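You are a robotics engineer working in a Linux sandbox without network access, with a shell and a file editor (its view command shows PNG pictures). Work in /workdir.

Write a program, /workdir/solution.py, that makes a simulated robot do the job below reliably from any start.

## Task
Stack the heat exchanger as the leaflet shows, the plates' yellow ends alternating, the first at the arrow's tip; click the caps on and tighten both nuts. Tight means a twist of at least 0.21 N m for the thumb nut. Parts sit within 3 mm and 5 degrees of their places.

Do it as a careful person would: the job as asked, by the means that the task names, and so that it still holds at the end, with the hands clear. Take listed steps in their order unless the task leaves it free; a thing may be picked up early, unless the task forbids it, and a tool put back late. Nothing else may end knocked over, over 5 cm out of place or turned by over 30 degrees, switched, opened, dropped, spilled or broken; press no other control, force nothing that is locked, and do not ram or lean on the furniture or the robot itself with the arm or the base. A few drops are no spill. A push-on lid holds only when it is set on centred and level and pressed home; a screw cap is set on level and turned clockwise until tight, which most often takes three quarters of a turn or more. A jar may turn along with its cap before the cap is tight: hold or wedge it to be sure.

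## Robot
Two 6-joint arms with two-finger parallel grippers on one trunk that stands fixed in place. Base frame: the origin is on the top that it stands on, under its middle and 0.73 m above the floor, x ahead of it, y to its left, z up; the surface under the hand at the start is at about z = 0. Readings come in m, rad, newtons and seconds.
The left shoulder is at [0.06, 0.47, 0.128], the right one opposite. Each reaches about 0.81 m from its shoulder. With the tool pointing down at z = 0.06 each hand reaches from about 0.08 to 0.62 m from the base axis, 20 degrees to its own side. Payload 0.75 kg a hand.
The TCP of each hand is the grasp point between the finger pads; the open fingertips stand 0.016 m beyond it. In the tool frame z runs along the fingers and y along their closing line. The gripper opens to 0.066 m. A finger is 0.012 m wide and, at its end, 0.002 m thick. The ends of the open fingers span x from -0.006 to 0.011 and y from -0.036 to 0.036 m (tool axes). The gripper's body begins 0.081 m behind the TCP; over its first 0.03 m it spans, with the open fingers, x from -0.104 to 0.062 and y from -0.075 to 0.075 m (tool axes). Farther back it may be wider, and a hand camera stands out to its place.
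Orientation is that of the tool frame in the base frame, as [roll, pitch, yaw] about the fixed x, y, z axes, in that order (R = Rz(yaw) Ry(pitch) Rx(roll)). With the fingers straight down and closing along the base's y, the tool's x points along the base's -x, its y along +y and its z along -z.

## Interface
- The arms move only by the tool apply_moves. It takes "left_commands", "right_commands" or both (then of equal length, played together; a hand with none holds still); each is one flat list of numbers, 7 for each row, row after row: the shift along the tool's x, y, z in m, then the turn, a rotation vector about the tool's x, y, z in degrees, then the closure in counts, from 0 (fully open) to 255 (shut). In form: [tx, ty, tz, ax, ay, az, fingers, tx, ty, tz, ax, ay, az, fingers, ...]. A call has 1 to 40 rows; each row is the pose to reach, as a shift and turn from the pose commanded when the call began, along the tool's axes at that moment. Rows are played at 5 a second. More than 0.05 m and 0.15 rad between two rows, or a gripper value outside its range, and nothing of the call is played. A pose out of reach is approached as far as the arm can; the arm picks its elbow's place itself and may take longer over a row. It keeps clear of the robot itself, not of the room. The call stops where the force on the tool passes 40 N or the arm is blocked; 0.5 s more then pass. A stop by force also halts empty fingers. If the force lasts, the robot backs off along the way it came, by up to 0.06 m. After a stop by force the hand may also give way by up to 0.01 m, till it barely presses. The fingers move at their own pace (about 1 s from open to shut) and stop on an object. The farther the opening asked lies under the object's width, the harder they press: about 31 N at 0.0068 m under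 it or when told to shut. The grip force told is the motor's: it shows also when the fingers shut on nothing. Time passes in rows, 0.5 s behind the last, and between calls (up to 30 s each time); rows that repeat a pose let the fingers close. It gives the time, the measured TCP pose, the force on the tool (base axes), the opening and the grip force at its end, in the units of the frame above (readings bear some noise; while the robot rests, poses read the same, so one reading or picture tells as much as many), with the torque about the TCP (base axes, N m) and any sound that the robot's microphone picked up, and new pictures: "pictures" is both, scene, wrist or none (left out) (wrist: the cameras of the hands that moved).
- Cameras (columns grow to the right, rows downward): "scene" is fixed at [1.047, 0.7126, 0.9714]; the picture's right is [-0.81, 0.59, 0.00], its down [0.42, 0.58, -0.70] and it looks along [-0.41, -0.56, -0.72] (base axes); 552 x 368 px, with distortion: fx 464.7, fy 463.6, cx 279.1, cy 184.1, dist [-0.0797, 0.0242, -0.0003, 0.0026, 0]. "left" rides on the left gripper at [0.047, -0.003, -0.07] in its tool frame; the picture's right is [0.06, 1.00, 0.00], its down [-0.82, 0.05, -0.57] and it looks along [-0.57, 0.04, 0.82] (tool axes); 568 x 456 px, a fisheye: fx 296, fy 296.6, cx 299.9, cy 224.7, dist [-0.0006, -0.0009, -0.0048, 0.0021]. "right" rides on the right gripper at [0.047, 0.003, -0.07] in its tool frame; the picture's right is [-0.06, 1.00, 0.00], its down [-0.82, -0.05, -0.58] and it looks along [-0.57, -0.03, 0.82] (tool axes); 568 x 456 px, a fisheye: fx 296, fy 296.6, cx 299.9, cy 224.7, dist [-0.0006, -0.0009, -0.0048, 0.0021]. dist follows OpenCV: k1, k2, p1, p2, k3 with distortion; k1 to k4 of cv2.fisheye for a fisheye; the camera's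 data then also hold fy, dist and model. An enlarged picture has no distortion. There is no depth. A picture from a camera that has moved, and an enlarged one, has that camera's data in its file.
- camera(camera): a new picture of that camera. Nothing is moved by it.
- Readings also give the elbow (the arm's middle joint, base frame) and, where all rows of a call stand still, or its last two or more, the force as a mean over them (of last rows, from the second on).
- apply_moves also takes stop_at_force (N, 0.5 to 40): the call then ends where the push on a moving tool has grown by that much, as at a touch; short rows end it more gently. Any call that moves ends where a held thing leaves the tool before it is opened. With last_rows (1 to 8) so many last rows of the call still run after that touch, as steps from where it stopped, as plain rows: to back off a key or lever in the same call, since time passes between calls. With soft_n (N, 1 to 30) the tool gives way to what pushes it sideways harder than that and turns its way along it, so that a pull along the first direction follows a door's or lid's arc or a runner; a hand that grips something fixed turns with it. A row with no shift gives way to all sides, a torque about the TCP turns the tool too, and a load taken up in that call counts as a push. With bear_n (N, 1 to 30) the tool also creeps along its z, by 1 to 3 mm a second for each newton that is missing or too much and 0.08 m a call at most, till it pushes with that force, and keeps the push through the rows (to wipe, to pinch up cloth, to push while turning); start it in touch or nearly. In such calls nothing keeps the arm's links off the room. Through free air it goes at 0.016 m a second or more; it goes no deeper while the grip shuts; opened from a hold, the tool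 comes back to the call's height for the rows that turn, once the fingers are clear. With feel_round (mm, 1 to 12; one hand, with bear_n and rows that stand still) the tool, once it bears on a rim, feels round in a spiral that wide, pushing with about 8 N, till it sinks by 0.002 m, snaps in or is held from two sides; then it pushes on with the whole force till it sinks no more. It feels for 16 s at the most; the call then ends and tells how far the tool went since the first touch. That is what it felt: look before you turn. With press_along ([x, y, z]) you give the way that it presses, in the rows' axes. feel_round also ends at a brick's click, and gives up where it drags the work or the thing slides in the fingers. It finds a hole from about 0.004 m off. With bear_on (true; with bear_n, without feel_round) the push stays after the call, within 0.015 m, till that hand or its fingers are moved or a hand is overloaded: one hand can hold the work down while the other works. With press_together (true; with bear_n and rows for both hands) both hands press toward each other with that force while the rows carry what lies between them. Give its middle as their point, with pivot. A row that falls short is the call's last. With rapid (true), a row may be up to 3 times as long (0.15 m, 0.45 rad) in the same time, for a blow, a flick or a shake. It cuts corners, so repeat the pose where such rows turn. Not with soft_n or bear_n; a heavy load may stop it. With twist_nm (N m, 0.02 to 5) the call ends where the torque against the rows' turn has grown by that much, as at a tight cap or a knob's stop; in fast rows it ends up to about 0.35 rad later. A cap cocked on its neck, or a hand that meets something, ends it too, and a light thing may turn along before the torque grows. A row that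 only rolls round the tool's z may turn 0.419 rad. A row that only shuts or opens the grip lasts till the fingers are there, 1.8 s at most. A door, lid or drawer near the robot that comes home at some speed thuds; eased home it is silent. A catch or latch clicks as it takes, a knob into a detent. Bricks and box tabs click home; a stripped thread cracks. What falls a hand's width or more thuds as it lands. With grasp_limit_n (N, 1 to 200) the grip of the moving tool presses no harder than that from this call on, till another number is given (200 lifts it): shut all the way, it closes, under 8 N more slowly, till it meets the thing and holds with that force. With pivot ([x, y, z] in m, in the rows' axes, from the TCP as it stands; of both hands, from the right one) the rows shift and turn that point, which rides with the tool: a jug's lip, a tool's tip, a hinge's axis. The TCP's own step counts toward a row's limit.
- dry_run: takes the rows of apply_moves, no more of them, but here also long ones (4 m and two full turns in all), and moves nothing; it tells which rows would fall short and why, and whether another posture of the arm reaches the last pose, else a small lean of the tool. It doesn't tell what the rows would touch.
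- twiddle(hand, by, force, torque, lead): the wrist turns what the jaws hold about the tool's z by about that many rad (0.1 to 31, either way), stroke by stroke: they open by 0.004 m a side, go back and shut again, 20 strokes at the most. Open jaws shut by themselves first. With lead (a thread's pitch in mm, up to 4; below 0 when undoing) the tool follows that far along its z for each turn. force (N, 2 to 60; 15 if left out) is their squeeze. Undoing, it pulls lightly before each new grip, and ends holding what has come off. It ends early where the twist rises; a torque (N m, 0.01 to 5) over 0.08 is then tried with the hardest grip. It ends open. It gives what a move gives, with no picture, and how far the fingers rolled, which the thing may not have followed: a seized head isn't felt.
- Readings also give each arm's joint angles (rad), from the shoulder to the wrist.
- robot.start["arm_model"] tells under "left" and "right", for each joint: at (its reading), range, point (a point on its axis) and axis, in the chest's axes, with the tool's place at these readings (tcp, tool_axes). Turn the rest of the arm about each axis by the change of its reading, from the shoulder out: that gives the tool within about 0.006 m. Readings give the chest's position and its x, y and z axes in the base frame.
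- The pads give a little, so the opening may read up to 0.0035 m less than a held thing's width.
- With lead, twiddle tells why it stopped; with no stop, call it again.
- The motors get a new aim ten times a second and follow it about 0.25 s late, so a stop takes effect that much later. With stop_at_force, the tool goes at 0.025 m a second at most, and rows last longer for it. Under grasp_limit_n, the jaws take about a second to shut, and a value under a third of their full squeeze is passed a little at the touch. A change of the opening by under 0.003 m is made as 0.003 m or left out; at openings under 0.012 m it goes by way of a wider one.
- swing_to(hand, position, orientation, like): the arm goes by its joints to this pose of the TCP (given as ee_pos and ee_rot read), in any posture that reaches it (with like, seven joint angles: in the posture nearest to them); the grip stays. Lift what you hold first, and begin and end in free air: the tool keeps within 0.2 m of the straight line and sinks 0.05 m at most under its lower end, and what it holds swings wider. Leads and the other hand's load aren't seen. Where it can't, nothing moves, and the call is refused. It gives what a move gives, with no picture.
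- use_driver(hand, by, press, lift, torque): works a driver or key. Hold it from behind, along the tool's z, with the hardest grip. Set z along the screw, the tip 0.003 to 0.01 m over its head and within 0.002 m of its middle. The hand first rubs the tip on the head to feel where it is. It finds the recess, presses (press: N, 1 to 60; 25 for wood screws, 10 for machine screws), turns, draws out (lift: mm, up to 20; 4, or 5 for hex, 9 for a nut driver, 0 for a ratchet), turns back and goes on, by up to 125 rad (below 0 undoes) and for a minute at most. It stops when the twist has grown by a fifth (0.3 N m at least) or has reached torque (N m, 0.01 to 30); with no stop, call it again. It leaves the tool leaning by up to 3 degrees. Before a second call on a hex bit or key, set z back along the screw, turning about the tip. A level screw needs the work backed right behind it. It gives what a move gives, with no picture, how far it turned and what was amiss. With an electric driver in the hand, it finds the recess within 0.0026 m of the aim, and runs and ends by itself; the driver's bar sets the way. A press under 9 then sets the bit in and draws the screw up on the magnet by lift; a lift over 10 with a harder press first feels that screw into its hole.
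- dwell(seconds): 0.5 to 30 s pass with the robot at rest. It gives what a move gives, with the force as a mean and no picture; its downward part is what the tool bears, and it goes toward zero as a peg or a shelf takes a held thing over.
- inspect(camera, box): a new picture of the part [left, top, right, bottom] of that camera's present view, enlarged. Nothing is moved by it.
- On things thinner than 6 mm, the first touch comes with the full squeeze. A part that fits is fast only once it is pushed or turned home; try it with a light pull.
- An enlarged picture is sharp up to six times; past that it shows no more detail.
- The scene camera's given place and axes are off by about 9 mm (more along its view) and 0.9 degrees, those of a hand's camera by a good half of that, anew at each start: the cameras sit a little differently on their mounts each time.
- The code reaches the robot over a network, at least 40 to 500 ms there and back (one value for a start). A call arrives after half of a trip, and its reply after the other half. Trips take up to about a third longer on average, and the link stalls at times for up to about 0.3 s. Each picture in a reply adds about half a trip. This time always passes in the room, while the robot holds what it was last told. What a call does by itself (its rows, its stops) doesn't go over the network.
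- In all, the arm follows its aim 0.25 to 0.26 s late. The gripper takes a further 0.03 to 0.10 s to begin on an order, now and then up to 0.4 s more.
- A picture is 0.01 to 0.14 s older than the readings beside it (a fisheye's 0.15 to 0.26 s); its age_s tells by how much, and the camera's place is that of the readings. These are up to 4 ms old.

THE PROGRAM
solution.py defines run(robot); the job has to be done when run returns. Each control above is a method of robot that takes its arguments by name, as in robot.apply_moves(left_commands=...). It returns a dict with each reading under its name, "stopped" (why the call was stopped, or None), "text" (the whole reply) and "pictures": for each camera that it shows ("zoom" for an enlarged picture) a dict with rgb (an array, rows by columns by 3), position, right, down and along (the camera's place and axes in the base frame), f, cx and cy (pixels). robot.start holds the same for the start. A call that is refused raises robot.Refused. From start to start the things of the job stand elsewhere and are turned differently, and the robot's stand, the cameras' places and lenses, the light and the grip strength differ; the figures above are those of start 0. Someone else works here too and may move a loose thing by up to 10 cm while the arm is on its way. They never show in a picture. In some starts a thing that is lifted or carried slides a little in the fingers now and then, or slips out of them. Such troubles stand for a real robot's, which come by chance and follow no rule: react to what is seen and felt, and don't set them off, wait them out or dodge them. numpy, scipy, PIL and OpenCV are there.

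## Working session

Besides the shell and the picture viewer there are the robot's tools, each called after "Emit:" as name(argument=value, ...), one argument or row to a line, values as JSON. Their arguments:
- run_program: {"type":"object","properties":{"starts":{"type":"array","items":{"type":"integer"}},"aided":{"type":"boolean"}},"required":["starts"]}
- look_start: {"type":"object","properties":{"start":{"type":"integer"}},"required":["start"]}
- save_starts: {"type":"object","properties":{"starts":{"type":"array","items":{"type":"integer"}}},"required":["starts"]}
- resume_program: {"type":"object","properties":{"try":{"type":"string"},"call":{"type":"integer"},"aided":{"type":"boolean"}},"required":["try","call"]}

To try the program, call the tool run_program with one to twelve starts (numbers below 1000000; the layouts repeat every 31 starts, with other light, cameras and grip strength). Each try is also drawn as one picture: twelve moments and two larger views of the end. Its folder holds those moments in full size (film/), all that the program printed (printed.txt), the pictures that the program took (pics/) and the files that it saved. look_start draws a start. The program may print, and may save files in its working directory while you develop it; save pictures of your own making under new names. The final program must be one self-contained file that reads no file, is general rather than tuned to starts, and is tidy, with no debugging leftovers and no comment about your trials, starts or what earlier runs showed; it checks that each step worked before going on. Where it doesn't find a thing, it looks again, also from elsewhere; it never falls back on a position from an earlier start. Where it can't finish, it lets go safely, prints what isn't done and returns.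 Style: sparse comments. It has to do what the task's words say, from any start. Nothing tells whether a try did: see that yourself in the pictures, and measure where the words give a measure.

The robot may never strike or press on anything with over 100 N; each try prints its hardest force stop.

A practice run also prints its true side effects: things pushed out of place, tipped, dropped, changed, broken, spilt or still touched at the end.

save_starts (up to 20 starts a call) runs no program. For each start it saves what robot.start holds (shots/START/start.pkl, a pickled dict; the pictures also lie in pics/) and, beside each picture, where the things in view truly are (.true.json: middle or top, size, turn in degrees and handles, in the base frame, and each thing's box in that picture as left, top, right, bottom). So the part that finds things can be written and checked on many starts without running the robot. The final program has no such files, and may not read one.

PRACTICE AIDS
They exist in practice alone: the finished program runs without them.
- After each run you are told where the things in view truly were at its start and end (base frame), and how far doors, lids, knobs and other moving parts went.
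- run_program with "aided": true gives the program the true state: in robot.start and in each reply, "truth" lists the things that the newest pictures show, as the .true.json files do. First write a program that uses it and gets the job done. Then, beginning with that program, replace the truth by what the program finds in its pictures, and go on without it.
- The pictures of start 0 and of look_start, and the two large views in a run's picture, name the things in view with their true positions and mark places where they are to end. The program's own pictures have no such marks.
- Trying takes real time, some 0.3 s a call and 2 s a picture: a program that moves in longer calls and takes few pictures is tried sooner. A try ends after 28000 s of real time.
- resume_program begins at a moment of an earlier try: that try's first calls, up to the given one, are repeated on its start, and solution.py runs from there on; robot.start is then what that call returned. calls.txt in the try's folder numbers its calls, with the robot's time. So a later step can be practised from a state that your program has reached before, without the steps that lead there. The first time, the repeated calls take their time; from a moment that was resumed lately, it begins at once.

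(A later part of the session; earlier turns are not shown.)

```bash
cd /workdir; ls; wc -l src/*.py solution.py; cat src/p1_geometry.py src/p2_vision.py
```

```text
dev
pics
runs
shots
solution.py
src
src_bak1
start0
   175 src/p1_geometry.py
   366 src/p2_vision.py
   257 src/p3_arm.py
    79 src/p4_calib.py
   575 src/p5_job.py
  1427 solution.py
  2879 total
"""Assembles the plate heat exchanger: plates, cover, port caps, sleeves and thumb nuts.

The hand cameras find the parts and calibrate the arms. Poses are 4x4 matrices in the base
frame. A part's origin is the middle of its top; its x points to the yellow end or arrow tip.
"""
import contextlib
import itertools

import cv2
import numpy as np
from scipy.optimize import least_squares, linear_sum_assignment
from scipy.spatial import ConvexHull, cKDTree
from scipy.spatial.transform import Rotation

MM = 1e-3
DEG = np.pi / 180
X, Y, Z = np.eye(3)


# ---------------------------------------------------------------- geometry

def frame(rotation=np.eye(3), position=(0, 0, 0)):
    pose = np.eye(4)
    pose[:3, :3], pose[:3, 3] = rotation, position
    return pose


def shift(x=0.0, y=0.0, z=0.0):
    return frame(position=(x, y, z))


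def turn(axis, angle):
    pose = np.eye(4)
    i, j = (axis + 1) % 3, (axis + 2) % 3
    pose[i, i] = pose[j, j] = np.cos(angle)
    pose[j, i] = np.sin(angle)
    pose[i, j] = -pose[j, i]
    return pose


def inverse(pose):
    return frame(pose[:3, :3].T, -pose[:3, :3].T @ pose[:3, 3])


def carry(pose, points):
    return np.asarray(points) @ pose[:3, :3].T + pose[:3, 3]


def nudge(step):
    """Pose from a shift and a rotation vector."""
    return frame(cv2.Rodrigues(np.array(step[3:], float))[0], step[:3])


def difference(a, b):
    """Shift and rotation vector from pose a to pose b, in a's axes."""
    step = inverse(a) @ b
    return np.r_[step[:3, 3], Rotation.from_matrix(step[:3, :3]).as_rotvec()]


def wrap(angle):
    return (angle + np.pi) % (2 * np.pi) - np.pi


def yaw_of(pose):
    return np.arctan2(pose[1, 0], pose[0, 0])


def tilt_of(pose):
    return np.arccos(np.clip(pose[2, 2], -1, 1))


def level(position, yaw=0.0):
    return shift(*position) @ turn(2, yaw)


def raised(pose, height):
    return shift(z=height) @ pose


def apart(a, b):
    return np.linalg.norm(a[:2, 3] - b[:2, 3])


def groups(poses, radius):
    """Lists of the indices of poses that lie together."""
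    left, found = list(range(len(poses))), []
    while left:
        near = max(([j for j in left if apart(poses[i], poses[j]) < radius] for i in left), key=len)
        found.append(near)
        left = [i for i in left if i not in near]
    return found


def consensus(poses):
    """The level pose in the middle of several sightings."""
    yaws = np.array([yaw_of(pose) for pose in poses])
    yaw = yaws[np.abs(wrap(yaws[:, None] - yaws)).sum(1).argmin()]
    return level(np.median([pose[:3, 3] for pose in poses], axis=0), yaw)


def hand_pose(position, heading, lean=0.0, roll=0.0):
    """Fingers down, camera behind; lean tips the wrist toward the heading."""
    return level(position, heading) @ turn(1, lean) @ turn(0, roll) @ turn(1, np.pi)


class Solid:
    """Convex body given by its corners."""

    def __init__(self, corners):
        self.corners = np.array(corners, float)
        self.planes = np.unique(ConvexHull(self.corners).equations.round(7), axis=0)

    def cloud(self, pitch):
        """Points on its edges and diagonals, about a pitch apart."""
        points = np.vstack([self.corners] + [np.linspace(a, b, int(np.linalg.norm(b - a) / pitch) + 2)
                                             for a, b in itertools.combinations(self.corners, 2)])
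        return points[np.unique((points / (0.7 * pitch)).round(), axis=0, return_index=True)[1]]

    def distance(self, points):
        return (points @ self.planes[:, :3].T + self.planes[:, 3]).max(-1)

    def hides(self, eye, points, margin):
        start = self.planes[:, :3] @ eye + self.planes[:, 3] - margin
        rate = (points - eye) @ self.planes[:, :3].T
        with np.errstate(divide="ignore", invalid="ignore"):
            cross = -start / rate
        enter = np.where(rate < 0, cross, 0).max(-1)
        leave = np.where(rate >= 0, cross, 1).min(-1)
        return np.maximum(enter, 0) < np.minimum(leave, 1)


def block(xs, ys, zs):
    return Solid(np.array(list(itertools.product(xs, ys, zs))) * MM)


def drum(radius, low, high, centre=(0, 0, 0)):
    angles = np.arange(12) * np.pi / 6
    return Solid(np.add(centre, [(radius * np.cos(a), radius * np.sin(a), z) for a in angles for z in (low, high)]))


# The hand in tool axes. A finger's y counts from the inner face of its tip.
TIP_X, TIP_Z, TIP_HALF = 4 * MM, 16 * MM, 5 * MM
FINGER = Solid(np.array([(x, y, z) for xs, ys, z in (((-1, 9), (0, 2), 16), ((-13, 21), (2, 22), -30),
                                                     ((-25, 35), (3, 26), -52), ((-18, 26), (3, 26), -81))
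                         for x in xs for y in ys]) * MM)
HAND_BODY = (block((-20, 26), (-75, 75), (-200, -81)), block((-106, 0), (-40, 40), (-150, -82)),
             block((20, 69), (-14, 14), (-92, -66)))
OPEN_GAP = 66 * MM


def finger_frames(gap):
    return shift(y=-gap / 2) @ np.diag([1.0, -1, 1, 1]), shift(y=gap / 2)


def hand_clearance(tool, gap, points):
    """Least distance between the hand and a cloud of points."""
    local = carry(inverse(tool), points)
    local = local[np.abs(local).max(1) < 0.16]
    if not len(local):
        return 1.0
    folded = np.c_[local[:, 0], np.abs(local[:, 1]) - gap / 2, local[:, 2]]
    return min(solid.distance(cloud).min() for solid, cloud in
               [(FINGER, folded)] + [(body, local) for body in HAND_BODY])


def hand_cloud(gap):
    fingers = [carry(side, FINGER.cloud(15 * MM)) for side in finger_frames(gap)]
    return np.vstack(fingers + [body.cloud(25 * MM) for body in HAND_BODY])


def headroom(body, obstacles, berth):
    """How far one cloud of points lies above those of another that are within the berth sideways."""
    near = cKDTree(body[:, :2]).sparse_distance_matrix(cKDTree(obstacles[:, :2]), berth, output_type="ndarray")
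    return (body[near["i"], 2] - obstacles[near["j"], 2]).min(initial=1.0)

# ---------------------------------------------------------------- the parts' shapes

PLATES = 9
HOLES = np.array([[70 * MM, 0, 0], [-70 * MM, 0, 0]])
PORTS = np.array([[x * 37 * MM, y * 14 * MM, 0] for x in (1, -1) for y in (1, -1)])
ROD_HEIGHT, ROD_RADIUS = 89 * MM, 4 * MM
NOZZLE_HEIGHT = 14 * MM

# Colour weights that fall across an edge, from inside to outside. ANY takes every contrast.
DARK, BLUE, YELLOW = (-0.3, -0.5, -0.2), (-0.7, 0, 0.7), (0.4, 0.3, -0.7)
RED, BRASS, ANY = (0.8, -0.5, -0.3), (0.7, 0.2, -0.6), (0, 0, 0)
ROUGH, PLAIN, ENLARGED = range(3)


def marks(points, along, outward, colour, half):
    """Outline samples; half > 0 makes them the middle of a line of that half width."""
    columns = [np.broadcast_to(np.array(c, float), (len(points), 3)) for c in (points, along, outward, colour)]
    return np.hstack(columns + [np.full((len(points), 1), half)])


def stroke(a, b, colour, half=0.0, outward=None, pitch=2.5 * MM):
    a, b = np.array(a, float), np.array(b, float)
    length = np.linalg.norm(b - a)
    count = max(2, int(length / pitch))
    along = (b - a) / length
    points = a + (np.arange(count)[:, None] + 0.5) / count * (b - a)
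    return marks(points, along, np.cross(along, Z) if outward is None else outward, colour, half)


def ring(centre, radius, colour, half=0.0, count=24):
    angles = np.arange(count) * 2 * np.pi / count
    outward = np.c_[np.cos(angles), np.sin(angles), np.zeros(count)]
    return marks(centre + radius * outward, np.cross(Z, outward), outward, colour, half)


def facing(outline, eye):
    return ((eye - outline[:, :3]) * outline[:, 6:9]).sum(1) > 0


def flanks(centre, radius, low, high, eye, colour, pitch=1.5 * MM):
    """The two silhouette lines of an upright cylinder."""
    toward = (eye - centre)[:2]
    if np.linalg.norm(toward) < 1.6 * radius:
        return np.empty((0, 13))
    lines = []
    for side in (-1, 1):
        angle = np.arctan2(toward[1], toward[0]) + side * np.arccos(radius / np.linalg.norm(toward))
        outward = np.array([np.cos(angle), np.sin(angle), 0])
        foot = centre + radius * outward
        lines.append(stroke(foot + low * Z, foot + high * Z, colour, outward=outward, pitch=pitch))
    return np.vstack(lines)


def behind_posts(points, eye, centres, radius, height):
    """Which points are hidden by upright cylinders that stand on z = 0."""
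    sight = eye - points
    reach = np.clip((height - points[:, 2]) / np.maximum(sight[:, 2], 1e-6), 0, 1)
    hidden = np.zeros(len(points), bool)
    for centre in centres:
        offset = (centre - points)[:, :2]
        share = np.clip((offset * sight[:, :2]).sum(1) / (sight[:, :2] ** 2).sum(1), 0, reach)
        hidden |= np.linalg.norm(offset - share[:, None] * sight[:, :2], axis=1) < radius
    return hidden


def slab_outline(length, width, height, eye, bevel=0.0):
    corners = np.array([(1, -1, 0), (1, 1, 0), (-1, 1, 0), (-1, -1, 0)]) * (length / 2, width / 2, 0)
    outline = np.vstack([stroke(corners[i - 1], corners[i], BLUE, pitch=3 * MM) for i in range(4)])
    outline[:, 2] = np.where(facing(outline, eye), bevel - height, -bevel)
    return outline


def plate_print():
    gasket, chevrons = [], []
    for s in (-1, 1):
        gasket += [stroke(np.array([s * 53.9, -22, 0]) * MM, np.array([s * 53.9, 22, 0]) * MM, DARK, 1.25 * MM),
                   stroke(np.array([-51, s * 24.7, 0]) * MM, np.array([51, s * 24.7, 0]) * MM, DARK, 1.25 * MM)]
        chevrons += [stroke(np.array([x - 1.9, s * 3, 0]) * MM, np.array([x - 11.4, s * 18, 0]) * MM, DARK, MM)
                     for x in np.arange(6) * 7.5 - 11.7]
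    return np.vstack(gasket + [ring(port, 7.75 * MM, DARK, MM) for port in PORTS]), np.vstack(chevrons)


GASKET, CHEVRONS = plate_print()


def plate_outline(eye, detail):
    return GASKET if detail == ROUGH else np.vstack([GASKET, CHEVRONS])


def base_outline(eye, detail):
    arrow = np.array([(40, 0, 0), (9.6, 16, 0), (9.6, 5.8, 0), (-40, 5.8, 0),
                      (-40, -5.8, 0), (9.6, -5.8, 0), (9.6, -16, 0)]) * MM
    rim = slab_outline(176 * MM, 64 * MM, 14 * MM, eye, 0.5 * MM)
    flat = np.vstack([stroke(arrow[i - 1], arrow[i], YELLOW, pitch=1.5 * MM) for i in range(7)]
                     + [rim if detail == ROUGH else rim[~facing(rim, eye)]])
    outline = [flat[~behind_posts(flat[:, :3], eye, HOLES, 5 * MM, ROD_HEIGHT)]]
    for hole in HOLES[:0 if detail == ROUGH else 2]:
        tip = ring(hole + ROD_HEIGHT * Z, 3 * MM, ANY)
        outline += [flanks(hole, ROD_RADIUS, 5 * MM, ROD_HEIGHT - 3 * MM, eye, ANY, 3 * MM), tip]
    return np.vstack(outline)


def cover_outline(eye, detail):
    flat = np.vstack([slab_outline(160 * MM, 54 * MM, 10 * MM, eye)] + [ring(hole, 4.75 * MM, DARK) for hole in HOLES])
    flat = flat[~behind_posts(flat[:, :3], eye, PORTS, 8.5 * MM, NOZZLE_HEIGHT)]
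    rims = [ring(port + NOZZLE_HEIGHT * Z, 5 * MM, DARK) for port in PORTS]
    return np.vstack([flat] + rims)


def drum_outline(radius, height, bevel, colour, eye):
    """Silhouette of an upright cylinder whose top is at z = 0."""
    top = ring(-bevel * Z, radius, colour, count=48)
    foot = ring(-height * Z, radius, colour, count=48)
    return np.vstack([top[~facing(top, eye)], foot[facing(foot, eye)],
                      flanks(np.zeros(3), radius, MM - height, -bevel - MM, eye, colour)])


def cap_outline(eye, detail):
    return drum_outline(11 * MM, 18 * MM, 1.3 * MM, RED, eye)


def sleeve_outline(eye, detail):
    if detail < ENLARGED:
        return drum_outline(9 * MM, 26 * MM, 0.3 * MM, DARK, eye)
    return np.vstack([drum_outline(9 * MM, 25.5 * MM, 0.5 * MM, ANY, eye), ring(np.zeros(3), 5.6 * MM, ANY, count=36)])


def nut_outline(eye, detail):
    return np.vstack([ring(np.zeros(3), 14.4 * MM, BRASS, count=48), ring(np.zeros(3), 4.4 * MM, DARK, count=24)])


def finger_outline(eye, detail):
    far, near = np.array([TIP_X - TIP_HALF, 0, TIP_Z]), np.array([TIP_X + TIP_HALF, 0, TIP_Z])
    back = near + 2 * MM * Y
    edges = np.vstack([stroke(far, near, DARK, outward=-Y, pitch=0.4 * MM),
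                       stroke(far, far + np.array([-5, 0.9, -20]) * MM, DARK, outward=-Y, pitch=MM),
                       stroke(back, back + np.array([5, 8.4, -20]) * MM, DARK, outward=X, pitch=MM)])
    pair = [edges.copy(), edges.copy()]
    for outline, side in zip(pair, finger_frames(OPEN_GAP)):
        outline[:, :3] = carry(side, outline[:, :3])
        outline[:, [4, 7]] *= side[1, 1]
    return np.vstack(pair)


def ramp(value, low, high):
    return np.clip((value - low) / (high - low), 0, 1)


def likeness(kind, rgb):
    """How well each pixel of a view from above suits the kind of part."""
    r, g, b = np.moveaxis(rgb.astype(np.float32) + 4, -1, 0)
    grey = (r + g + b) / 3
    if kind in ("plate", "sleeve"):
        width = 13 if kind == "plate" else 25
        darkness = 1 - grey / cv2.morphologyEx(grey, cv2.MORPH_CLOSE, np.ones((width, width), np.uint8))
        return ramp(darkness, 0.05, 0.5) if kind == "plate" else ramp(darkness, 0.2, 0.45) * ramp(r / b, 2.2, 1.6)
    if kind == "cap":
        return ramp(r / g, 1.3, 1.7) * ramp((g - b) / (r - b + 1e-3), 0.4, 0.25)
    if kind == "nut":
        return ramp(r / b, 1.8, 2.8) * ramp((g - b) / (r - b + 1e-3), 0.25, 0.4)
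    return ramp(b / r, 1.1, 1.5)


class Kind:
    def __init__(self, name, outline, size, rest, depth, least_score, posts=()):
        self.name, self.outline, self.least_score = name, outline, least_score
        self.length, self.width, self.height = np.array(size) * MM
        self.rest = rest * MM  # height of its top over the mat, as laid out
        self.depth = depth * MM  # how far under its top the fingertips go
        self.round = self.length == self.width
        self.holes = (np.zeros((1, 3)) if self.round else HOLES) - self.height * Z
        x, y = size[0] / 2, size[1] / 2
        self.solid = drum(x * MM, -self.height, 0) if self.round else block((-x, x), (-y, y), (-size[2], 0))
        self.cloud = np.vstack([self.solid.cloud(5 * MM)] + [post.cloud(4 * MM) for post in posts])

    def stencil(self, x, y):
        """Where the part's likeness is high, and where it is low."""
        if self.round:
            radius = np.hypot(x, y) - self.width / 2
            return radius < 0, (radius > 6 * MM) & (radius < 16 * MM)
        edge = np.maximum(np.abs(x) - self.length / 2, np.abs(y) - self.width / 2)
        if self.name != "plate":
            return edge < -3 * MM, (edge > 3 * MM) & (edge < 12 * MM)
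        port = np.hypot(np.abs(x) - PORTS[0, 0], np.abs(y) - PORTS[0, 1])
        gasket = np.abs(np.maximum(np.abs(x) - 53.9 * MM, np.abs(y) - 24.7 * MM))
        return (port < 8 * MM) | (gasket < 1.2 * MM), (edge < 0) & (port > 11 * MM) & (gasket > 4 * MM) & (np.abs(x) > 28 * MM)


RODS = [drum(ROD_RADIUS, 0, ROD_HEIGHT, hole) for hole in HOLES]
BASE = Kind("base", base_outline, (176, 64, 14), 14, 0, 0.6, RODS)
PLATE = Kind("plate", plate_outline, (160, 54, 4), 13, 11.5, 0.62)
COVER = Kind("cover", cover_outline, (160, 54, 10), 19, 16, 0.6, [drum(7.5 * MM, 0, NOZZLE_HEIGHT, port) for port in PORTS])
CAP = Kind("cap", cap_outline, (22, 22, 18), 18, 13, 0.7)
SLEEVE = Kind("sleeve", sleeve_outline, (18, 18, 26), 26, 15, 0.7)
NUT = Kind("nut", nut_outline, (29.5, 29.5, 14), 14, 12.5, 0.6)


# ---------------------------------------------------------------- vision

class Sighting:
    def __init__(self, pose, score, share):
        self.pose = pose
        self.score = score  # share of the visible outline that was matched
        self.share = share  # share of the outline that was visible


class Picture:
    """A hand camera's picture, plain or enlarged, with the tool and camera poses it was taken from."""

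    def __init__(self, data, tool, mount, gap):
        self.data, self.tool, self.pose, self.gap = data, tool, tool @ mount, gap
        self.rgb = np.ascontiguousarray(data["rgb"])
        self.smooth = cv2.GaussianBlur(self.rgb.astype(np.float32), (0, 0), 0.7)
        self.focal = np.array([data["f"], data.get("fy", data["f"])])
        self.centre = np.array([data["cx"], data["cy"]])
        self.fisheye = data.get("model") == "fisheye"
        self.screens = []  # solids in the way, each with its pose

    def project(self, local):
        if not self.fisheye:
            return local[..., :2] / np.maximum(local[..., 2:], 1e-4) * self.focal + self.centre
        radius = np.linalg.norm(local[..., :2], axis=-1, keepdims=True) + 1e-12
        angle = np.arctan2(radius, local[..., 2:])
        bent = angle * np.polyval([*self.data["dist"][::-1], 1], angle ** 2)
        return local[..., :2] * bent / radius * self.focal + self.centre

    def pixels(self, points):
        return self.project(carry(inverse(self.pose), points))

    def shows(self, points, border=4, fingers=True):
        pixels = self.pixels(points)
        seen = ((pixels > border) & (pixels < np.array(self.rgb.shape[1::-1]) - 1 - border)).all(-1)
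        if self.fisheye:
            seen &= np.linalg.norm((pixels - self.centre) / self.focal, axis=-1) < 1.05
        for solid, pose in self.screens + [(FINGER, self.tool @ side) for side in finger_frames(self.gap) if fingers]:
            seen &= ~solid.hides(carry(inverse(pose), self.pose[:3, 3]), carry(inverse(pose), points), 0.8 * MM)
        return seen

    def sample(self, pixels):
        pixels = pixels.astype(np.float32)
        return cv2.remap(self.smooth, pixels[..., 0], pixels[..., 1], cv2.INTER_CUBIC)

    def match(self, outline, pose, reach):
        """Looks for each mark along its normal. Gives where it is, the normal and whether it was found."""
        points = outline[:, :3]
        pixels, along, out = (self.pixels(carry(pose, points + 1e-4 * d)) for d in (0, outline[:, 3:6], outline[:, 6:9]))
        normal = (along - pixels)[:, ::-1] * (-1, 1)
        normal /= np.linalg.norm(normal, axis=1, keepdims=True) + 1e-12
        scale = ((out - pixels) * normal).sum(1) * 1e4
        normal *= np.where(scale < 0, -1, 1)[:, None]
        is_line = outline[:, 12] > 0
        half = np.where(is_line, np.maximum(np.abs(scale) * outline[:, 12], 0.9), 0)
        steps = np.linspace(-reach, reach, 2 * int(2 * reach) + 1)

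        def fall(offset):
            spots = pixels[:, None] + (steps + offset[:, None])[..., None] * normal[:, None]
            change = self.sample(spots - 0.8 * normal[:, None]) - self.sample(spots + 0.8 * normal[:, None])
            weighted = (change * outline[:, None, 9:12]).sum(-1)
            return np.where(outline[:, 9:12].any(1)[:, None], weighted, np.linalg.norm(change, axis=-1) / 2)

        response = fall(half)
        if is_line.any():
            rise = -fall(-half)
            both = np.minimum((response + rise) / 2, 3 * np.minimum(response, rise))
            response = np.where(is_line[:, None], both, response)
        best = np.clip((response * np.exp(-0.5 * (steps / reach) ** 2)).argmax(1), 1, len(steps) - 2)
        before, peak, after = (response[np.arange(len(best)), best + k] for k in (-1, 0, 1))
        fine = np.clip(0.5 * (before - after) / np.minimum(before - 2 * peak + after, -1e-6), -1, 1)
        offset = steps[best] + fine * (steps[1] - steps[0])
        return pixels + offset[:, None] * normal, normal, peak > 5

    def fit(self, shape, guess, spread, reach, fingers=True):
        """Moves the guess until the shape's outline lies on the picture's edges."""
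        pose = guess
        per_metre = self.focal[0] / np.linalg.norm(guess[:3, 3] - self.pose[:3, 3])
        close = max(0.8, 0.25 * MM * per_metre)
        for share in (1, 0.8, 0.55, 0.35, 0.2, 0, 0):
            window = max(share * reach * per_metre, 2.2 * close)
            detail = ROUGH if share > 0.5 and reach > 2.5 * MM else PLAIN if self.fisheye else ENLARGED
            whole = shape(carry(inverse(pose), self.pose[:3, 3]), detail)
            outline = whole[self.shows(carry(pose, whole[:, :3]), fingers=fingers)]
            if len(outline) < 16:
                return Sighting(guess, 0.0, 0.0)
            targets, normals, found = self.match(outline, pose, window)

            def misfit(candidate):
                return ((self.pixels(carry(candidate, outline[:, :3])) - targets) * normals).sum(1)

            slope = np.array([misfit(pose @ nudge(1e-5 * e)) - misfit(pose) for e in np.eye(6)]).T * 1e5
            error, drift, step = misfit(pose), difference(guess, pose), np.zeros(6)
            for _ in range(5):
                weight = found / (1 + ((error + slope @ step) / (0.25 * window)) ** 2) / (1.5 * close) ** 2
                step = -np.linalg.solve((slope.T * weight) @ slope + np.diag(spread ** -2.0),
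                                        (slope.T * weight) @ error + drift / spread ** 2)
            pose = pose @ nudge(step)
        return Sighting(pose, np.mean(found & (np.abs(misfit(pose)) < close)), len(outline) / len(whole))

    def candidates(self, kind, height, pixel=2 * MM, extent=0.26):
        """Rough poses of things that look like the kind, from a view from above at that height."""
        axis = np.arange(-extent, extent, pixel)
        middle = self.pose[:3, 3] + self.pose[:3, 2] * 0.1
        grid = np.stack(np.broadcast_arrays(middle[0] + axis, middle[1] + axis[:, None], height), -1)
        seen = self.shows(grid)
        if seen.sum() < 100:
            return []
        view = np.clip(self.sample(self.pixels(grid)), 0, 255)
        view[~seen] = np.median(view[seen], axis=0)
        fitness = cv2.GaussianBlur(likeness(kind.name, view) * seen, (0, 0), 0.8).astype(np.float32)
        count = int((kind.length / 2 + 18 * MM) / pixel)
        x, y = np.meshgrid(*[np.arange(-count, count + 1) * pixel] * 2)
        yaws = np.arange(0, 180, 180 if kind.round else 4) * DEG
        scores = []
        for yaw in yaws:
            high, low = kind.stencil(x * np.cos(yaw) + y * np.sin(yaw), y * np.cos(yaw) - x * np.sin(yaw))
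            kernel = (high / high.sum() - low / low.sum()).astype(np.float32)
            scores.append(cv2.filter2D(fitness, -1, kernel, borderType=cv2.BORDER_CONSTANT))
        best, which = np.max(scores, axis=0), np.argmax(scores, axis=0)
        poses = []
        while len(poses) < 7 and best.max() > (0.25 if kind is PLATE else 0.35):
            row, column = np.unravel_index(best.argmax(), best.shape)
            poses.append(level(grid[row, column], yaws[which[row, column]]))
            cv2.circle(best, (int(column), int(row)), int(0.8 * kind.width / pixel), 0, -1)
        return poses

    def best_fit(self, kind, starts, spread):
        """The best sighting of the part from these starting poses, or None."""
        best, least_score = None, kind.least_score if self.fisheye else 0.5
        for start, reach in [(starts[0], 2 * MM)] + [(start, 6 * MM) for start in starts]:
            sighting = self.fit(kind.outline, start, spread, reach)
            if sighting.score > 0.25:
                sighting = self.fit(kind.outline, sighting.pose, spread, 2 * MM)
            if sighting.share > 0.35 and sighting.score > (best.score + 0.02 if best else least_score):
                if kind is not PLATE or self.yellow_lead(sighting.pose) > -0.1:
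                    best = sighting
            if best and best.score > 0.88:
                break
        return best

    def locate(self, kind, guess):
        """The part near the guess, or None."""
        if kind.round:
            return self.best_fit(kind, [guess], np.r_[6 * MM, 6 * MM, 0.7 * MM, np.full(3, 0.5 * DEG)])
        starts = [guess] if kind is COVER else [guess, guess @ turn(2, np.pi)]
        return self.best_fit(kind, starts, np.r_[np.full(3, 15 * MM), np.full(3, 5 * DEG)])

    def yellow_lead(self, pose):
        """How much more yellow a plate's x end is than its other end; 0 if one is hidden."""
        spots = carry(pose, [[(end * x * MM, y * MM, 0) for x in (62, 68, 74) for y in (-20, -14, 14, 20)] for end in (1, -1)])
        seen = self.shows(spots)
        if not seen.any(1).all():
            return 0.0
        colours = self.sample(self.pixels(spots))
        yellowness = 1 - colours[..., 2] / (colours[..., :2].mean(-1) + 1)
        return np.median(yellowness[0, seen[0]]) - np.median(yellowness[1, seen[1]])

    def detect(self, kind, mat):
        height = mat + kind.rest - (kind.height / 2 if kind.round else 0)
        found = []
        for guess in self.candidates(kind, height):
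            guess[2, 3] = mat + kind.rest
            sighting = self.locate(kind, guess)
            if sighting and sighting.share > 0.45 and all(apart(sighting.pose, other.pose) > 0.6 * kind.width for other in found):
                found.append(sighting)
        return found
```

```bash
cd /workdir; cat src/p3_arm.py src/p4_calib.py
```

```text
# ---------------------------------------------------------------- the arms

UPPER_ARM, FOREARM, HAND_LENGTH = np.array([0.06, 0, 0.3]), 0.3, 0.1997
FULL_REACH = np.linalg.norm(UPPER_ARM) + FOREARM
EASY_REACH, FAR_REACH = FULL_REACH - 12 * MM, FULL_REACH - 5 * MM
LOWEST_ANGLES = np.array([-3.0, -1.7, 0.3, -3.0, 0.25, -3.0])
HIGHEST_ANGLES = np.array([3.0, 1.2, 3.0, 3.0, 2.15, 3.0])
# Each joint's friction: where it rests relative to its command after rising or falling.
JOINT_LAG = np.array([[-1.5, 4, 0, -4.5, -4.5, -4.5], [3.5, 45, 14, 1.5, 4.5, 4]]) * 1e-3
JOINT_STIFFNESS = np.array([250, 250, 300, 80, 65, 60])
# Unknowns of an arm: joint offsets, give under gravity, camera shift and turn, and their likely sizes.
CALIBRATION_SPREAD = np.r_[np.full(6, 0.03), np.full(4, 0.02), np.full(3, 6 * MM), np.full(3, 0.012)]


class Trouble(Exception):
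    """A step failed; it may be tried again."""


class Arm:
    """Moves one hand to true poses, allowing for joint offsets and friction."""

    def __init__(self, robot, side):
        self.robot, self.side = robot, side
        self.sign = 1 if side == "left" else -1
        self.shoulder = np.add(robot.start["chest position"], robot.start["arm_model"][side]["point"][1])
        self.calibration = np.zeros(len(CALIBRATION_SPREAD))
        self.lag = JOINT_LAG.copy()
        self.closure = 0
        self.snapped = False
        self.aim_off = np.eye(4)  # from the surveyed base to where this arm sees it
        self.take(robot.start)
        self.given_mount = inverse(self.forward(self.angles)) @ camera_frame(robot.start["pictures"][side])
        self.lose_command()

    def forward(self, q):
        upper = (turn(2, q[0]) @ turn(1, q[1]))[:3, :3]
        fore = upper @ turn(1, q[2])[:3, :3]
        hand = fore @ (turn(2, q[3]) @ turn(1, q[4]) @ turn(2, q[5]))[:3, :3]
        return frame(hand, self.shoulder + upper @ UPPER_ARM + FOREARM * fore[:, 2] + HAND_LENGTH * hand[:, 2])

    def wrist(self, tool):
        return tool[:3, 3] - HAND_LENGTH * tool[:3, 2] - self.shoulder

    def stretch(self, tool):
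        return np.linalg.norm(self.wrist(tool))

    def solve(self, tool):
        wrist, upper = self.wrist(tool), np.linalg.norm(UPPER_ARM)
        bend = np.arccos(np.clip((wrist @ wrist - upper ** 2 - FOREARM ** 2) / (2 * upper * FOREARM), -1, 1))
        rise = np.arctan2(np.hypot(*wrist[:2]), wrist[2]) - np.arctan2(FOREARM * np.sin(bend), upper + FOREARM * np.cos(bend))
        crank, swing = np.arctan2(UPPER_ARM[0], UPPER_ARM[2]), np.arctan2(wrist[1], wrist[0])
        hand = (turn(2, swing) @ turn(1, rise + bend))[:3, :3].T @ tool[:3, :3]
        return np.array([swing, rise - crank, bend + crank, np.arctan2(hand[1, 2], hand[0, 2]),
                         np.arccos(np.clip(hand[2, 2], -1, 1)), np.arctan2(hand[2, 1], -hand[2, 0])])

    def reaches(self, tool, most=EASY_REACH):
        if self.stretch(tool) > most:
            return False
        q = self.solve(tool)
        return bool(((q > LOWEST_ANGLES) & (q < HIGHEST_ANGLES)).all())

    def joint_errors(self, q, calibration):
        fore = q[1] + q[2]
        levers = [0.5 * (np.sin(q[1] + 0.2) + np.sin(fore)) - 0.85, np.sin(fore) - 1,
                  np.sin(q[3]) * np.sin(q[4]) * np.sin(fore), np.sin(fore + q[4])]
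        return calibration[:6] + np.r_[0, calibration[6:10] * levers, 0]

    def true_tool(self, q, calibration=None):
        return self.forward(q + self.joint_errors(q, self.calibration if calibration is None else calibration))

    def mount(self, calibration=None):
        return self.given_mount @ nudge((self.calibration if calibration is None else calibration)[10:])

    def angles_for(self, tool):
        q = self.solve(tool)
        return q - self.joint_errors(q, self.calibration)

    @property
    def tool(self):
        return self.true_tool(self.angles)

    def take(self, reply):
        self.reply = reply
        rotation = Rotation.from_euler("xyz", reply[self.side + "_ee_rot"]).as_matrix()
        self.angles = self.solve(frame(rotation, reply[self.side + "_ee_pos"]))
        self.gap = reply[self.side + "_finger_gap"]
        self.twist = -rotation[:, 2] @ reply[self.side + "_torque"]
        self.snapped |= "snap" in reply["text"]
        self.force = np.array(reply.get(self.side + "_mean force", reply[self.side + "_contact_force"]))

    def lose_command(self):
        """The commanded pose is not reported; after a stop it can only be estimated."""
        self.command, self.in_step = self.forward(self.angles - self.lag.mean(0)), False

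    def regain_command(self):
        """Commands the present pose absolutely. Needs free air."""
        goal = self.forward(self.angles - self.lag.mean(0))
        try:
            self.take(self.robot.swing_to(hand=self.side, position=goal[:3, 3].tolist(),
                                          orientation=Rotation.from_matrix(goal[:3, :3]).as_euler("xyz").tolist(),
                                          like=list(self.reply[self.side + "_joint angles"])))
            self.command, self.in_step = goal, not self.reply["stopped"]
        except self.robot.Refused:
            pass

    def send(self, rows):
        try:
            self.take(self.robot.apply_moves(**{self.side + "_commands": np.ravel(rows).astype(float).tolist()}))
        except self.robot.Refused as refusal:
            raise Trouble(f"a move of the {self.side} arm was refused: {refusal}") from None
        debug_reply(self)  # DBG
        if self.reply["stopped"]:
            self.lose_command()
            raise Trouble(f"the {self.side} arm was {self.reply['stopped']}")

    def play(self, commands):
        """Sends commanded poses as rows."""
        rows, last = [], self.command
        for pose in commands:
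            step = difference(last, pose)
            count = int(max(np.linalg.norm(step[:3]) / 0.048, np.linalg.norm(step[3:]) / 0.145)) + 1
            rows += [last @ nudge(step * k / count) for k in range(1, count + 1)]
            last = pose
        while rows:
            steps = [difference(self.command, pose) for pose in rows[:40]]
            steps = list(itertools.takewhile(lambda s: np.linalg.norm(s[3:]) < 2.9, steps))
            self.send([(*s[:3], *s[3:] / DEG, self.closure) for s in steps])
            self.command, rows = rows[len(steps) - 1], rows[len(steps):]

    def follow(self, path, learn=True):
        """Goes through true tool poses, leading each joint by its friction."""
        band, commands, anchor = 1.5e-3, [], self.angles
        for tool in path:
            q = self.angles_for(tool)
            anchor = np.clip(anchor, q - band, q + band)
            way = (q - anchor) / band
            commands.append(self.forward(q - self.lag.mean(0) + way * (self.lag[1] - self.lag[0]) / 2))
        moved = np.abs(q - self.angles) > 4e-3
        self.play(commands + commands[-1:] * 2)
        if learn and self.in_step:
            miss = np.clip(self.angles - q, -8e-3, 8e-3) * moved
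            self.lag += miss * np.array([0.15 + 0.15 * (way > 0.9), 0.15 + 0.15 * (way < -0.9)])

    def move(self, goal, speed=0.1, learn=True):
        self.follow(straight(self.tool, goal, speed), learn)

    def settle(self, goal, tolerance, points=np.zeros((1, 3)), rise=3 * MM, tries=8):
        """Repeats small moves until the given points of the tool are in place."""
        for attempt in range(tries):
            miss = carry(self.tool, points) - carry(goal, points)
            print(f"   settle {attempt} {np.round(miss * 1e3, 1).tolist()}")  # DBG2
            slack = 1 + 0.1 * attempt
            if np.linalg.norm(miss[:, :2], axis=1).max() < tolerance * slack and np.abs(miss[:, 2]).max() < rise * slack:
                return
            self.move(goal)

    def press(self, goal, force):
        """Winds the soft joints up so that the tool, held up at the goal, pushes straight down."""
        q = self.angles_for(goal)
        lift = np.array([self.forward(q + 1e-5 * e)[2, 3] - self.forward(q)[2, 3] for e in np.eye(6)]) / 1e-5
        lag = np.where(lift < 0, self.lag[0], self.lag[1])
        self.play([self.forward(q - lag - force * lift / JOINT_STIFFNESS)] * 3)

    def relax(self):
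        """Takes the strain out of the joints."""
        self.play(straight(self.command, self.forward(self.angles - self.lag.mean(0))))

    def roll(self, angle, pace):
        """Turns the hand about its axis by that much a row."""
        count = int(abs(angle) / pace) + 1
        shares = np.minimum(np.arange(1, count + 1 + (count > 1)) / count, 1)
        self.send([(0, 0, 0, 0, 0, angle * share / DEG, self.closure) for share in shares])
        self.command = self.command @ turn(2, angle)

    def within_reach(self, tool):
        """The pose, set more upright and drawn toward the shoulder as far as the joints demand."""
        for _ in range(3):
            q = self.solve(tool)
            q[4] = min(q[4], HIGHEST_ANGLES[4] - 0.05)
            tool = frame(self.forward(q)[:3, :3], tool[:3, 3])
        wrist = self.wrist(tool)
        excess = np.hypot(*wrist[:2]) - np.sqrt(max(EASY_REACH ** 2 - wrist[2] ** 2, 0.01))
        return shift(*(-max(excess, 0) * wrist[:2] / np.hypot(*wrist[:2]))) @ tool

    def route(self, goal):
        """Poses that swing round the shoulder to the goal without tipping a load."""
        def polar(tool):
            offset = tool[:3, 3] - self.shoulder
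            swing, heading = np.arctan2(offset[1], offset[0]), np.arctan2(-tool[0, 1], tool[1, 1])
            lean = Rotation.from_matrix(tool[:3, :3].T @ hand_pose((0, 0, 0), heading)[:3, :3]).as_rotvec()
            roll = self.solve(tool)[5]
            return np.r_[swing, np.hypot(*offset[:2]), tool[2, 3], wrap(heading - swing + roll) - roll, lean]

        def pose(v):
            position = (*(self.shoulder[:2] + v[1] * np.array([np.cos(v[0]), np.sin(v[0])])), v[2])
            return hand_pose(position, v[0] + v[3]) @ nudge(np.r_[0, 0, 0, -v[4:]])

        start = polar(self.tool)
        step = polar(goal) - start
        seconds = max(np.linalg.norm(step[:3] * (0.55, 1, 1)) / 0.12, np.linalg.norm(np.r_[step[0] + step[3], step[4:]]) / 0.45)
        return [pose(start + step * s) for s in np.r_[0, eased(seconds)]]

    def travel(self, goal, obstacles, load=np.empty((0, 3)), margin=15 * MM):
        """Goes to the goal, passing as low over the obstacles as the margin allows."""
        body, route = np.vstack([hand_cloud(self.gap), load]), self.route(goal)
        rows = np.arange(len(route))
        for _ in range(2):
            heights = np.array([tool[2, 3] + max(0, margin - headroom(carry(tool, body), obstacles, 30 * MM)) for tool in route])
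            heights = (heights - 12 * MM * np.maximum(np.abs(rows[:, None] - rows) - 1, 0)).max(1)
            route = [self.within_reach(raised(tool, height - tool[2, 3])) for tool, height in zip(route, heights)]
        self.follow(straight(self.tool, route[0]) + route[1:] + straight(route[-1], goal))
        if np.linalg.norm(self.tool[:3, 3] - goal[:3, 3]) > 20 * MM:
            self.lose_command()
            raise Trouble(f"the {self.side} hand didn't get to where it was sent")

    def set_gap(self, gap):
        """Works the fingers while the arm holds still."""
        self.closure = int(np.clip(255 * (1 - gap / OPEN_GAP), 0, 255))
        self.play([self.command] * 3)

    def look(self, around=None, radius=0.0):
        """A new picture; with a point, enlarged about it."""
        if around is None:
            data = self.robot.camera(camera=self.side)["pictures"][self.side]
            self.lens = data
        else:
            plain = Picture(self.lens, self.tool, self.mount(), self.gap)
            half = np.clip(radius * plain.focal[0] / np.linalg.norm(around - plain.pose[:3, 3]), 48, 150)
            middle = np.clip(plain.pixels(around), half, np.array(plain.rgb.shape[1::-1]) - half)
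            box = [int(v) for v in (*(middle - half), *(middle + half))]
            data = self.robot.inspect(camera=self.side, box=box)["pictures"]["zoom"]
        picture = Picture(data, self.tool, self.mount(), self.gap)
        picture.arm, picture.angles = self, self.angles
        debug_picture(picture)  # DBG
        return picture


def camera_frame(data):
    u, _, v = np.linalg.svd(np.array([data["right"], data["down"], data["along"]]).T)
    return frame(u @ v, data["position"])


def straight(start, goal, speed=0.1):
    step = difference(start, goal)
    seconds = max(np.linalg.norm(step[:3]) / speed, np.linalg.norm(step[3:]) / 0.4)
    return [start @ nudge(step * s) for s in eased(seconds)]


def eased(seconds):
    """Shares of the way at five rows a second, with a gentle start and end."""
    count = max(1, int(np.ceil(5 * seconds)))
    if count > 2:
        count += 2
    pace = np.minimum(np.minimum(np.arange(count) + 1, np.arange(count, 0, -1)), 3.0)
    return np.cumsum(pace) / pace.sum()


# ---------------------------------------------------------------- calibration

def landmark_points(kind):
    corners = np.array([(x * kind.length / 3, y * kind.width / 2, 0) for x in (-1, 1) for y in (-1, 1)])
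    return np.vstack([corners, HOLES + ROD_HEIGHT * Z]) if kind is BASE else corners


def fingertip_pixels(pictures):
    """Corners of the open fingertips: they are what stays dark in all of the hand's pictures."""
    first = pictures[0]
    brightest = np.percentile([p.rgb for p in pictures], 75, axis=0).astype(np.uint8)
    picture = Picture({**first.data, "rgb": brightest}, np.eye(4), first.arm.given_mount, OPEN_GAP)
    spread = np.r_[np.full(3, 6 * MM), np.full(3, 0.7 * DEG)]
    starts = [shift(x, y) for x, y in itertools.product((0, -6 * MM, 6 * MM), repeat=2)]
    best = max((picture.fit(finger_outline, start, spread, 5 * MM, fingers=False) for start in starts),
               key=lambda sighting: sighting.score)
    print(f"   fingers {np.round(difference(np.eye(4), best.pose) * 1e3, 1)} {best.score:.2f}")  # DBG
    if best.score < 0.6:
        raise Trouble("the fingertips can't be made out")
    return picture.pixels(carry(best.pose, FINGERTIPS))


FINGERTIPS = np.array([(TIP_X + x * TIP_HALF, y * OPEN_GAP / 2, TIP_Z) for x in (-1, 1) for y in (-1, 1)])


def find_landmarks(views):
    """The parts seen more than once, and for each sighting the pixels of some of the part's points."""
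    landmarks, sightings = [], []
    for kind in (BASE, PLATE, COVER):
        seen = [(picture, local) for picture, other, local in views if other is kind and tilt_of(picture.pose @ local) < 10 * DEG]
        poses, points = [picture.pose @ local for picture, local in seen], landmark_points(kind)
        for group in groups(poses, 35 * MM):
            if len(group) < 2:
                continue
            place = consensus([poses[i] for i in group])
            for (picture, local), half_turn in itertools.product([seen[i] for i in group], (0, 1) if kind is COVER else (0,)):
                local = local @ turn(2, half_turn * np.pi)
                if abs(wrap(yaw_of(picture.pose @ local) - yaw_of(place))) < 15 * DEG:
                    sightings.append((picture, len(landmarks), points, picture.project(carry(local, points))))
            landmarks.append((kind, place))
    return landmarks, sightings


def calibrate(arms, views):
    """Fits the arms' unknowns so that each level part is seen at one place in all the views.

    A view is (picture, kind, the part's pose in the camera's frame). Gives the height of the mat.
    """
    landmarks, sightings = find_landmarks(views)
    pictures = list(dict.fromkeys(picture for picture, _, _ in views))
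    own = {arm: [p for p in pictures if p.arm is arm] for arm in arms}
    tips = {arm: fingertip_pixels(own[arm]) for arm in arms}
    size = len(CALIBRATION_SPREAD)

    def misfit(x):
        values = dict(zip(arms, x[:len(arms) * size].reshape(-1, size)))
        mat, moves = x[len(arms) * size], x[len(arms) * size + 1:].reshape(-1, 4)
        places = [level((*(place[:2, 3] + move[:2]), mat + kind.rest + move[2]), yaw_of(place) + move[3])
                  for (kind, place), move in zip(landmarks, moves)]
        mounts = {arm: arm.mount(values[arm]) for arm in arms}
        eyes = {p: inverse(p.arm.true_tool(p.angles, values[p.arm]) @ mounts[p.arm]) for p in pictures}
        errors = [(p.project(carry(eyes[p] @ places[i], points)) - pixels).ravel() for p, i, points, pixels in sightings]
        errors += [2 * (own[arm][0].project(carry(inverse(mounts[arm]), FINGERTIPS)) - tips[arm]).ravel() for arm in arms]
        errors += [0.5 * values[arm] / CALIBRATION_SPREAD for arm in arms]
        return np.concatenate(errors + [moves[:, 2] / (0.5 * MM)])

    guess = np.r_[np.concatenate([arm.calibration for arm in arms]), 0.01, np.zeros(4 * len(landmarks))]
    for loss in ("soft_l1", "cauchy"):
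        result = least_squares(misfit, guess, x_scale=0.01, loss=loss, max_nfev=25)
        guess = result.x
    for arm, values in zip(arms, guess[:len(arms) * size].reshape(-1, size)):
        arm.calibration = values
        print(f"   calibration {arm.side} {np.round(values * 1e3, 1)}")  # DBG
    print(f"   {len(views)} views, {len(landmarks)} landmarks, misfit {np.median(np.abs(result.fun)):.2f} {np.percentile(np.abs(result.fun), 95):.2f} mat {guess[len(arms) * size]:.4f}")  # DBG
    if np.percentile(np.abs(result.fun), 85) > 1.5:
        raise Trouble("the arms can't be calibrated")
    return guess[len(arms) * size]
```

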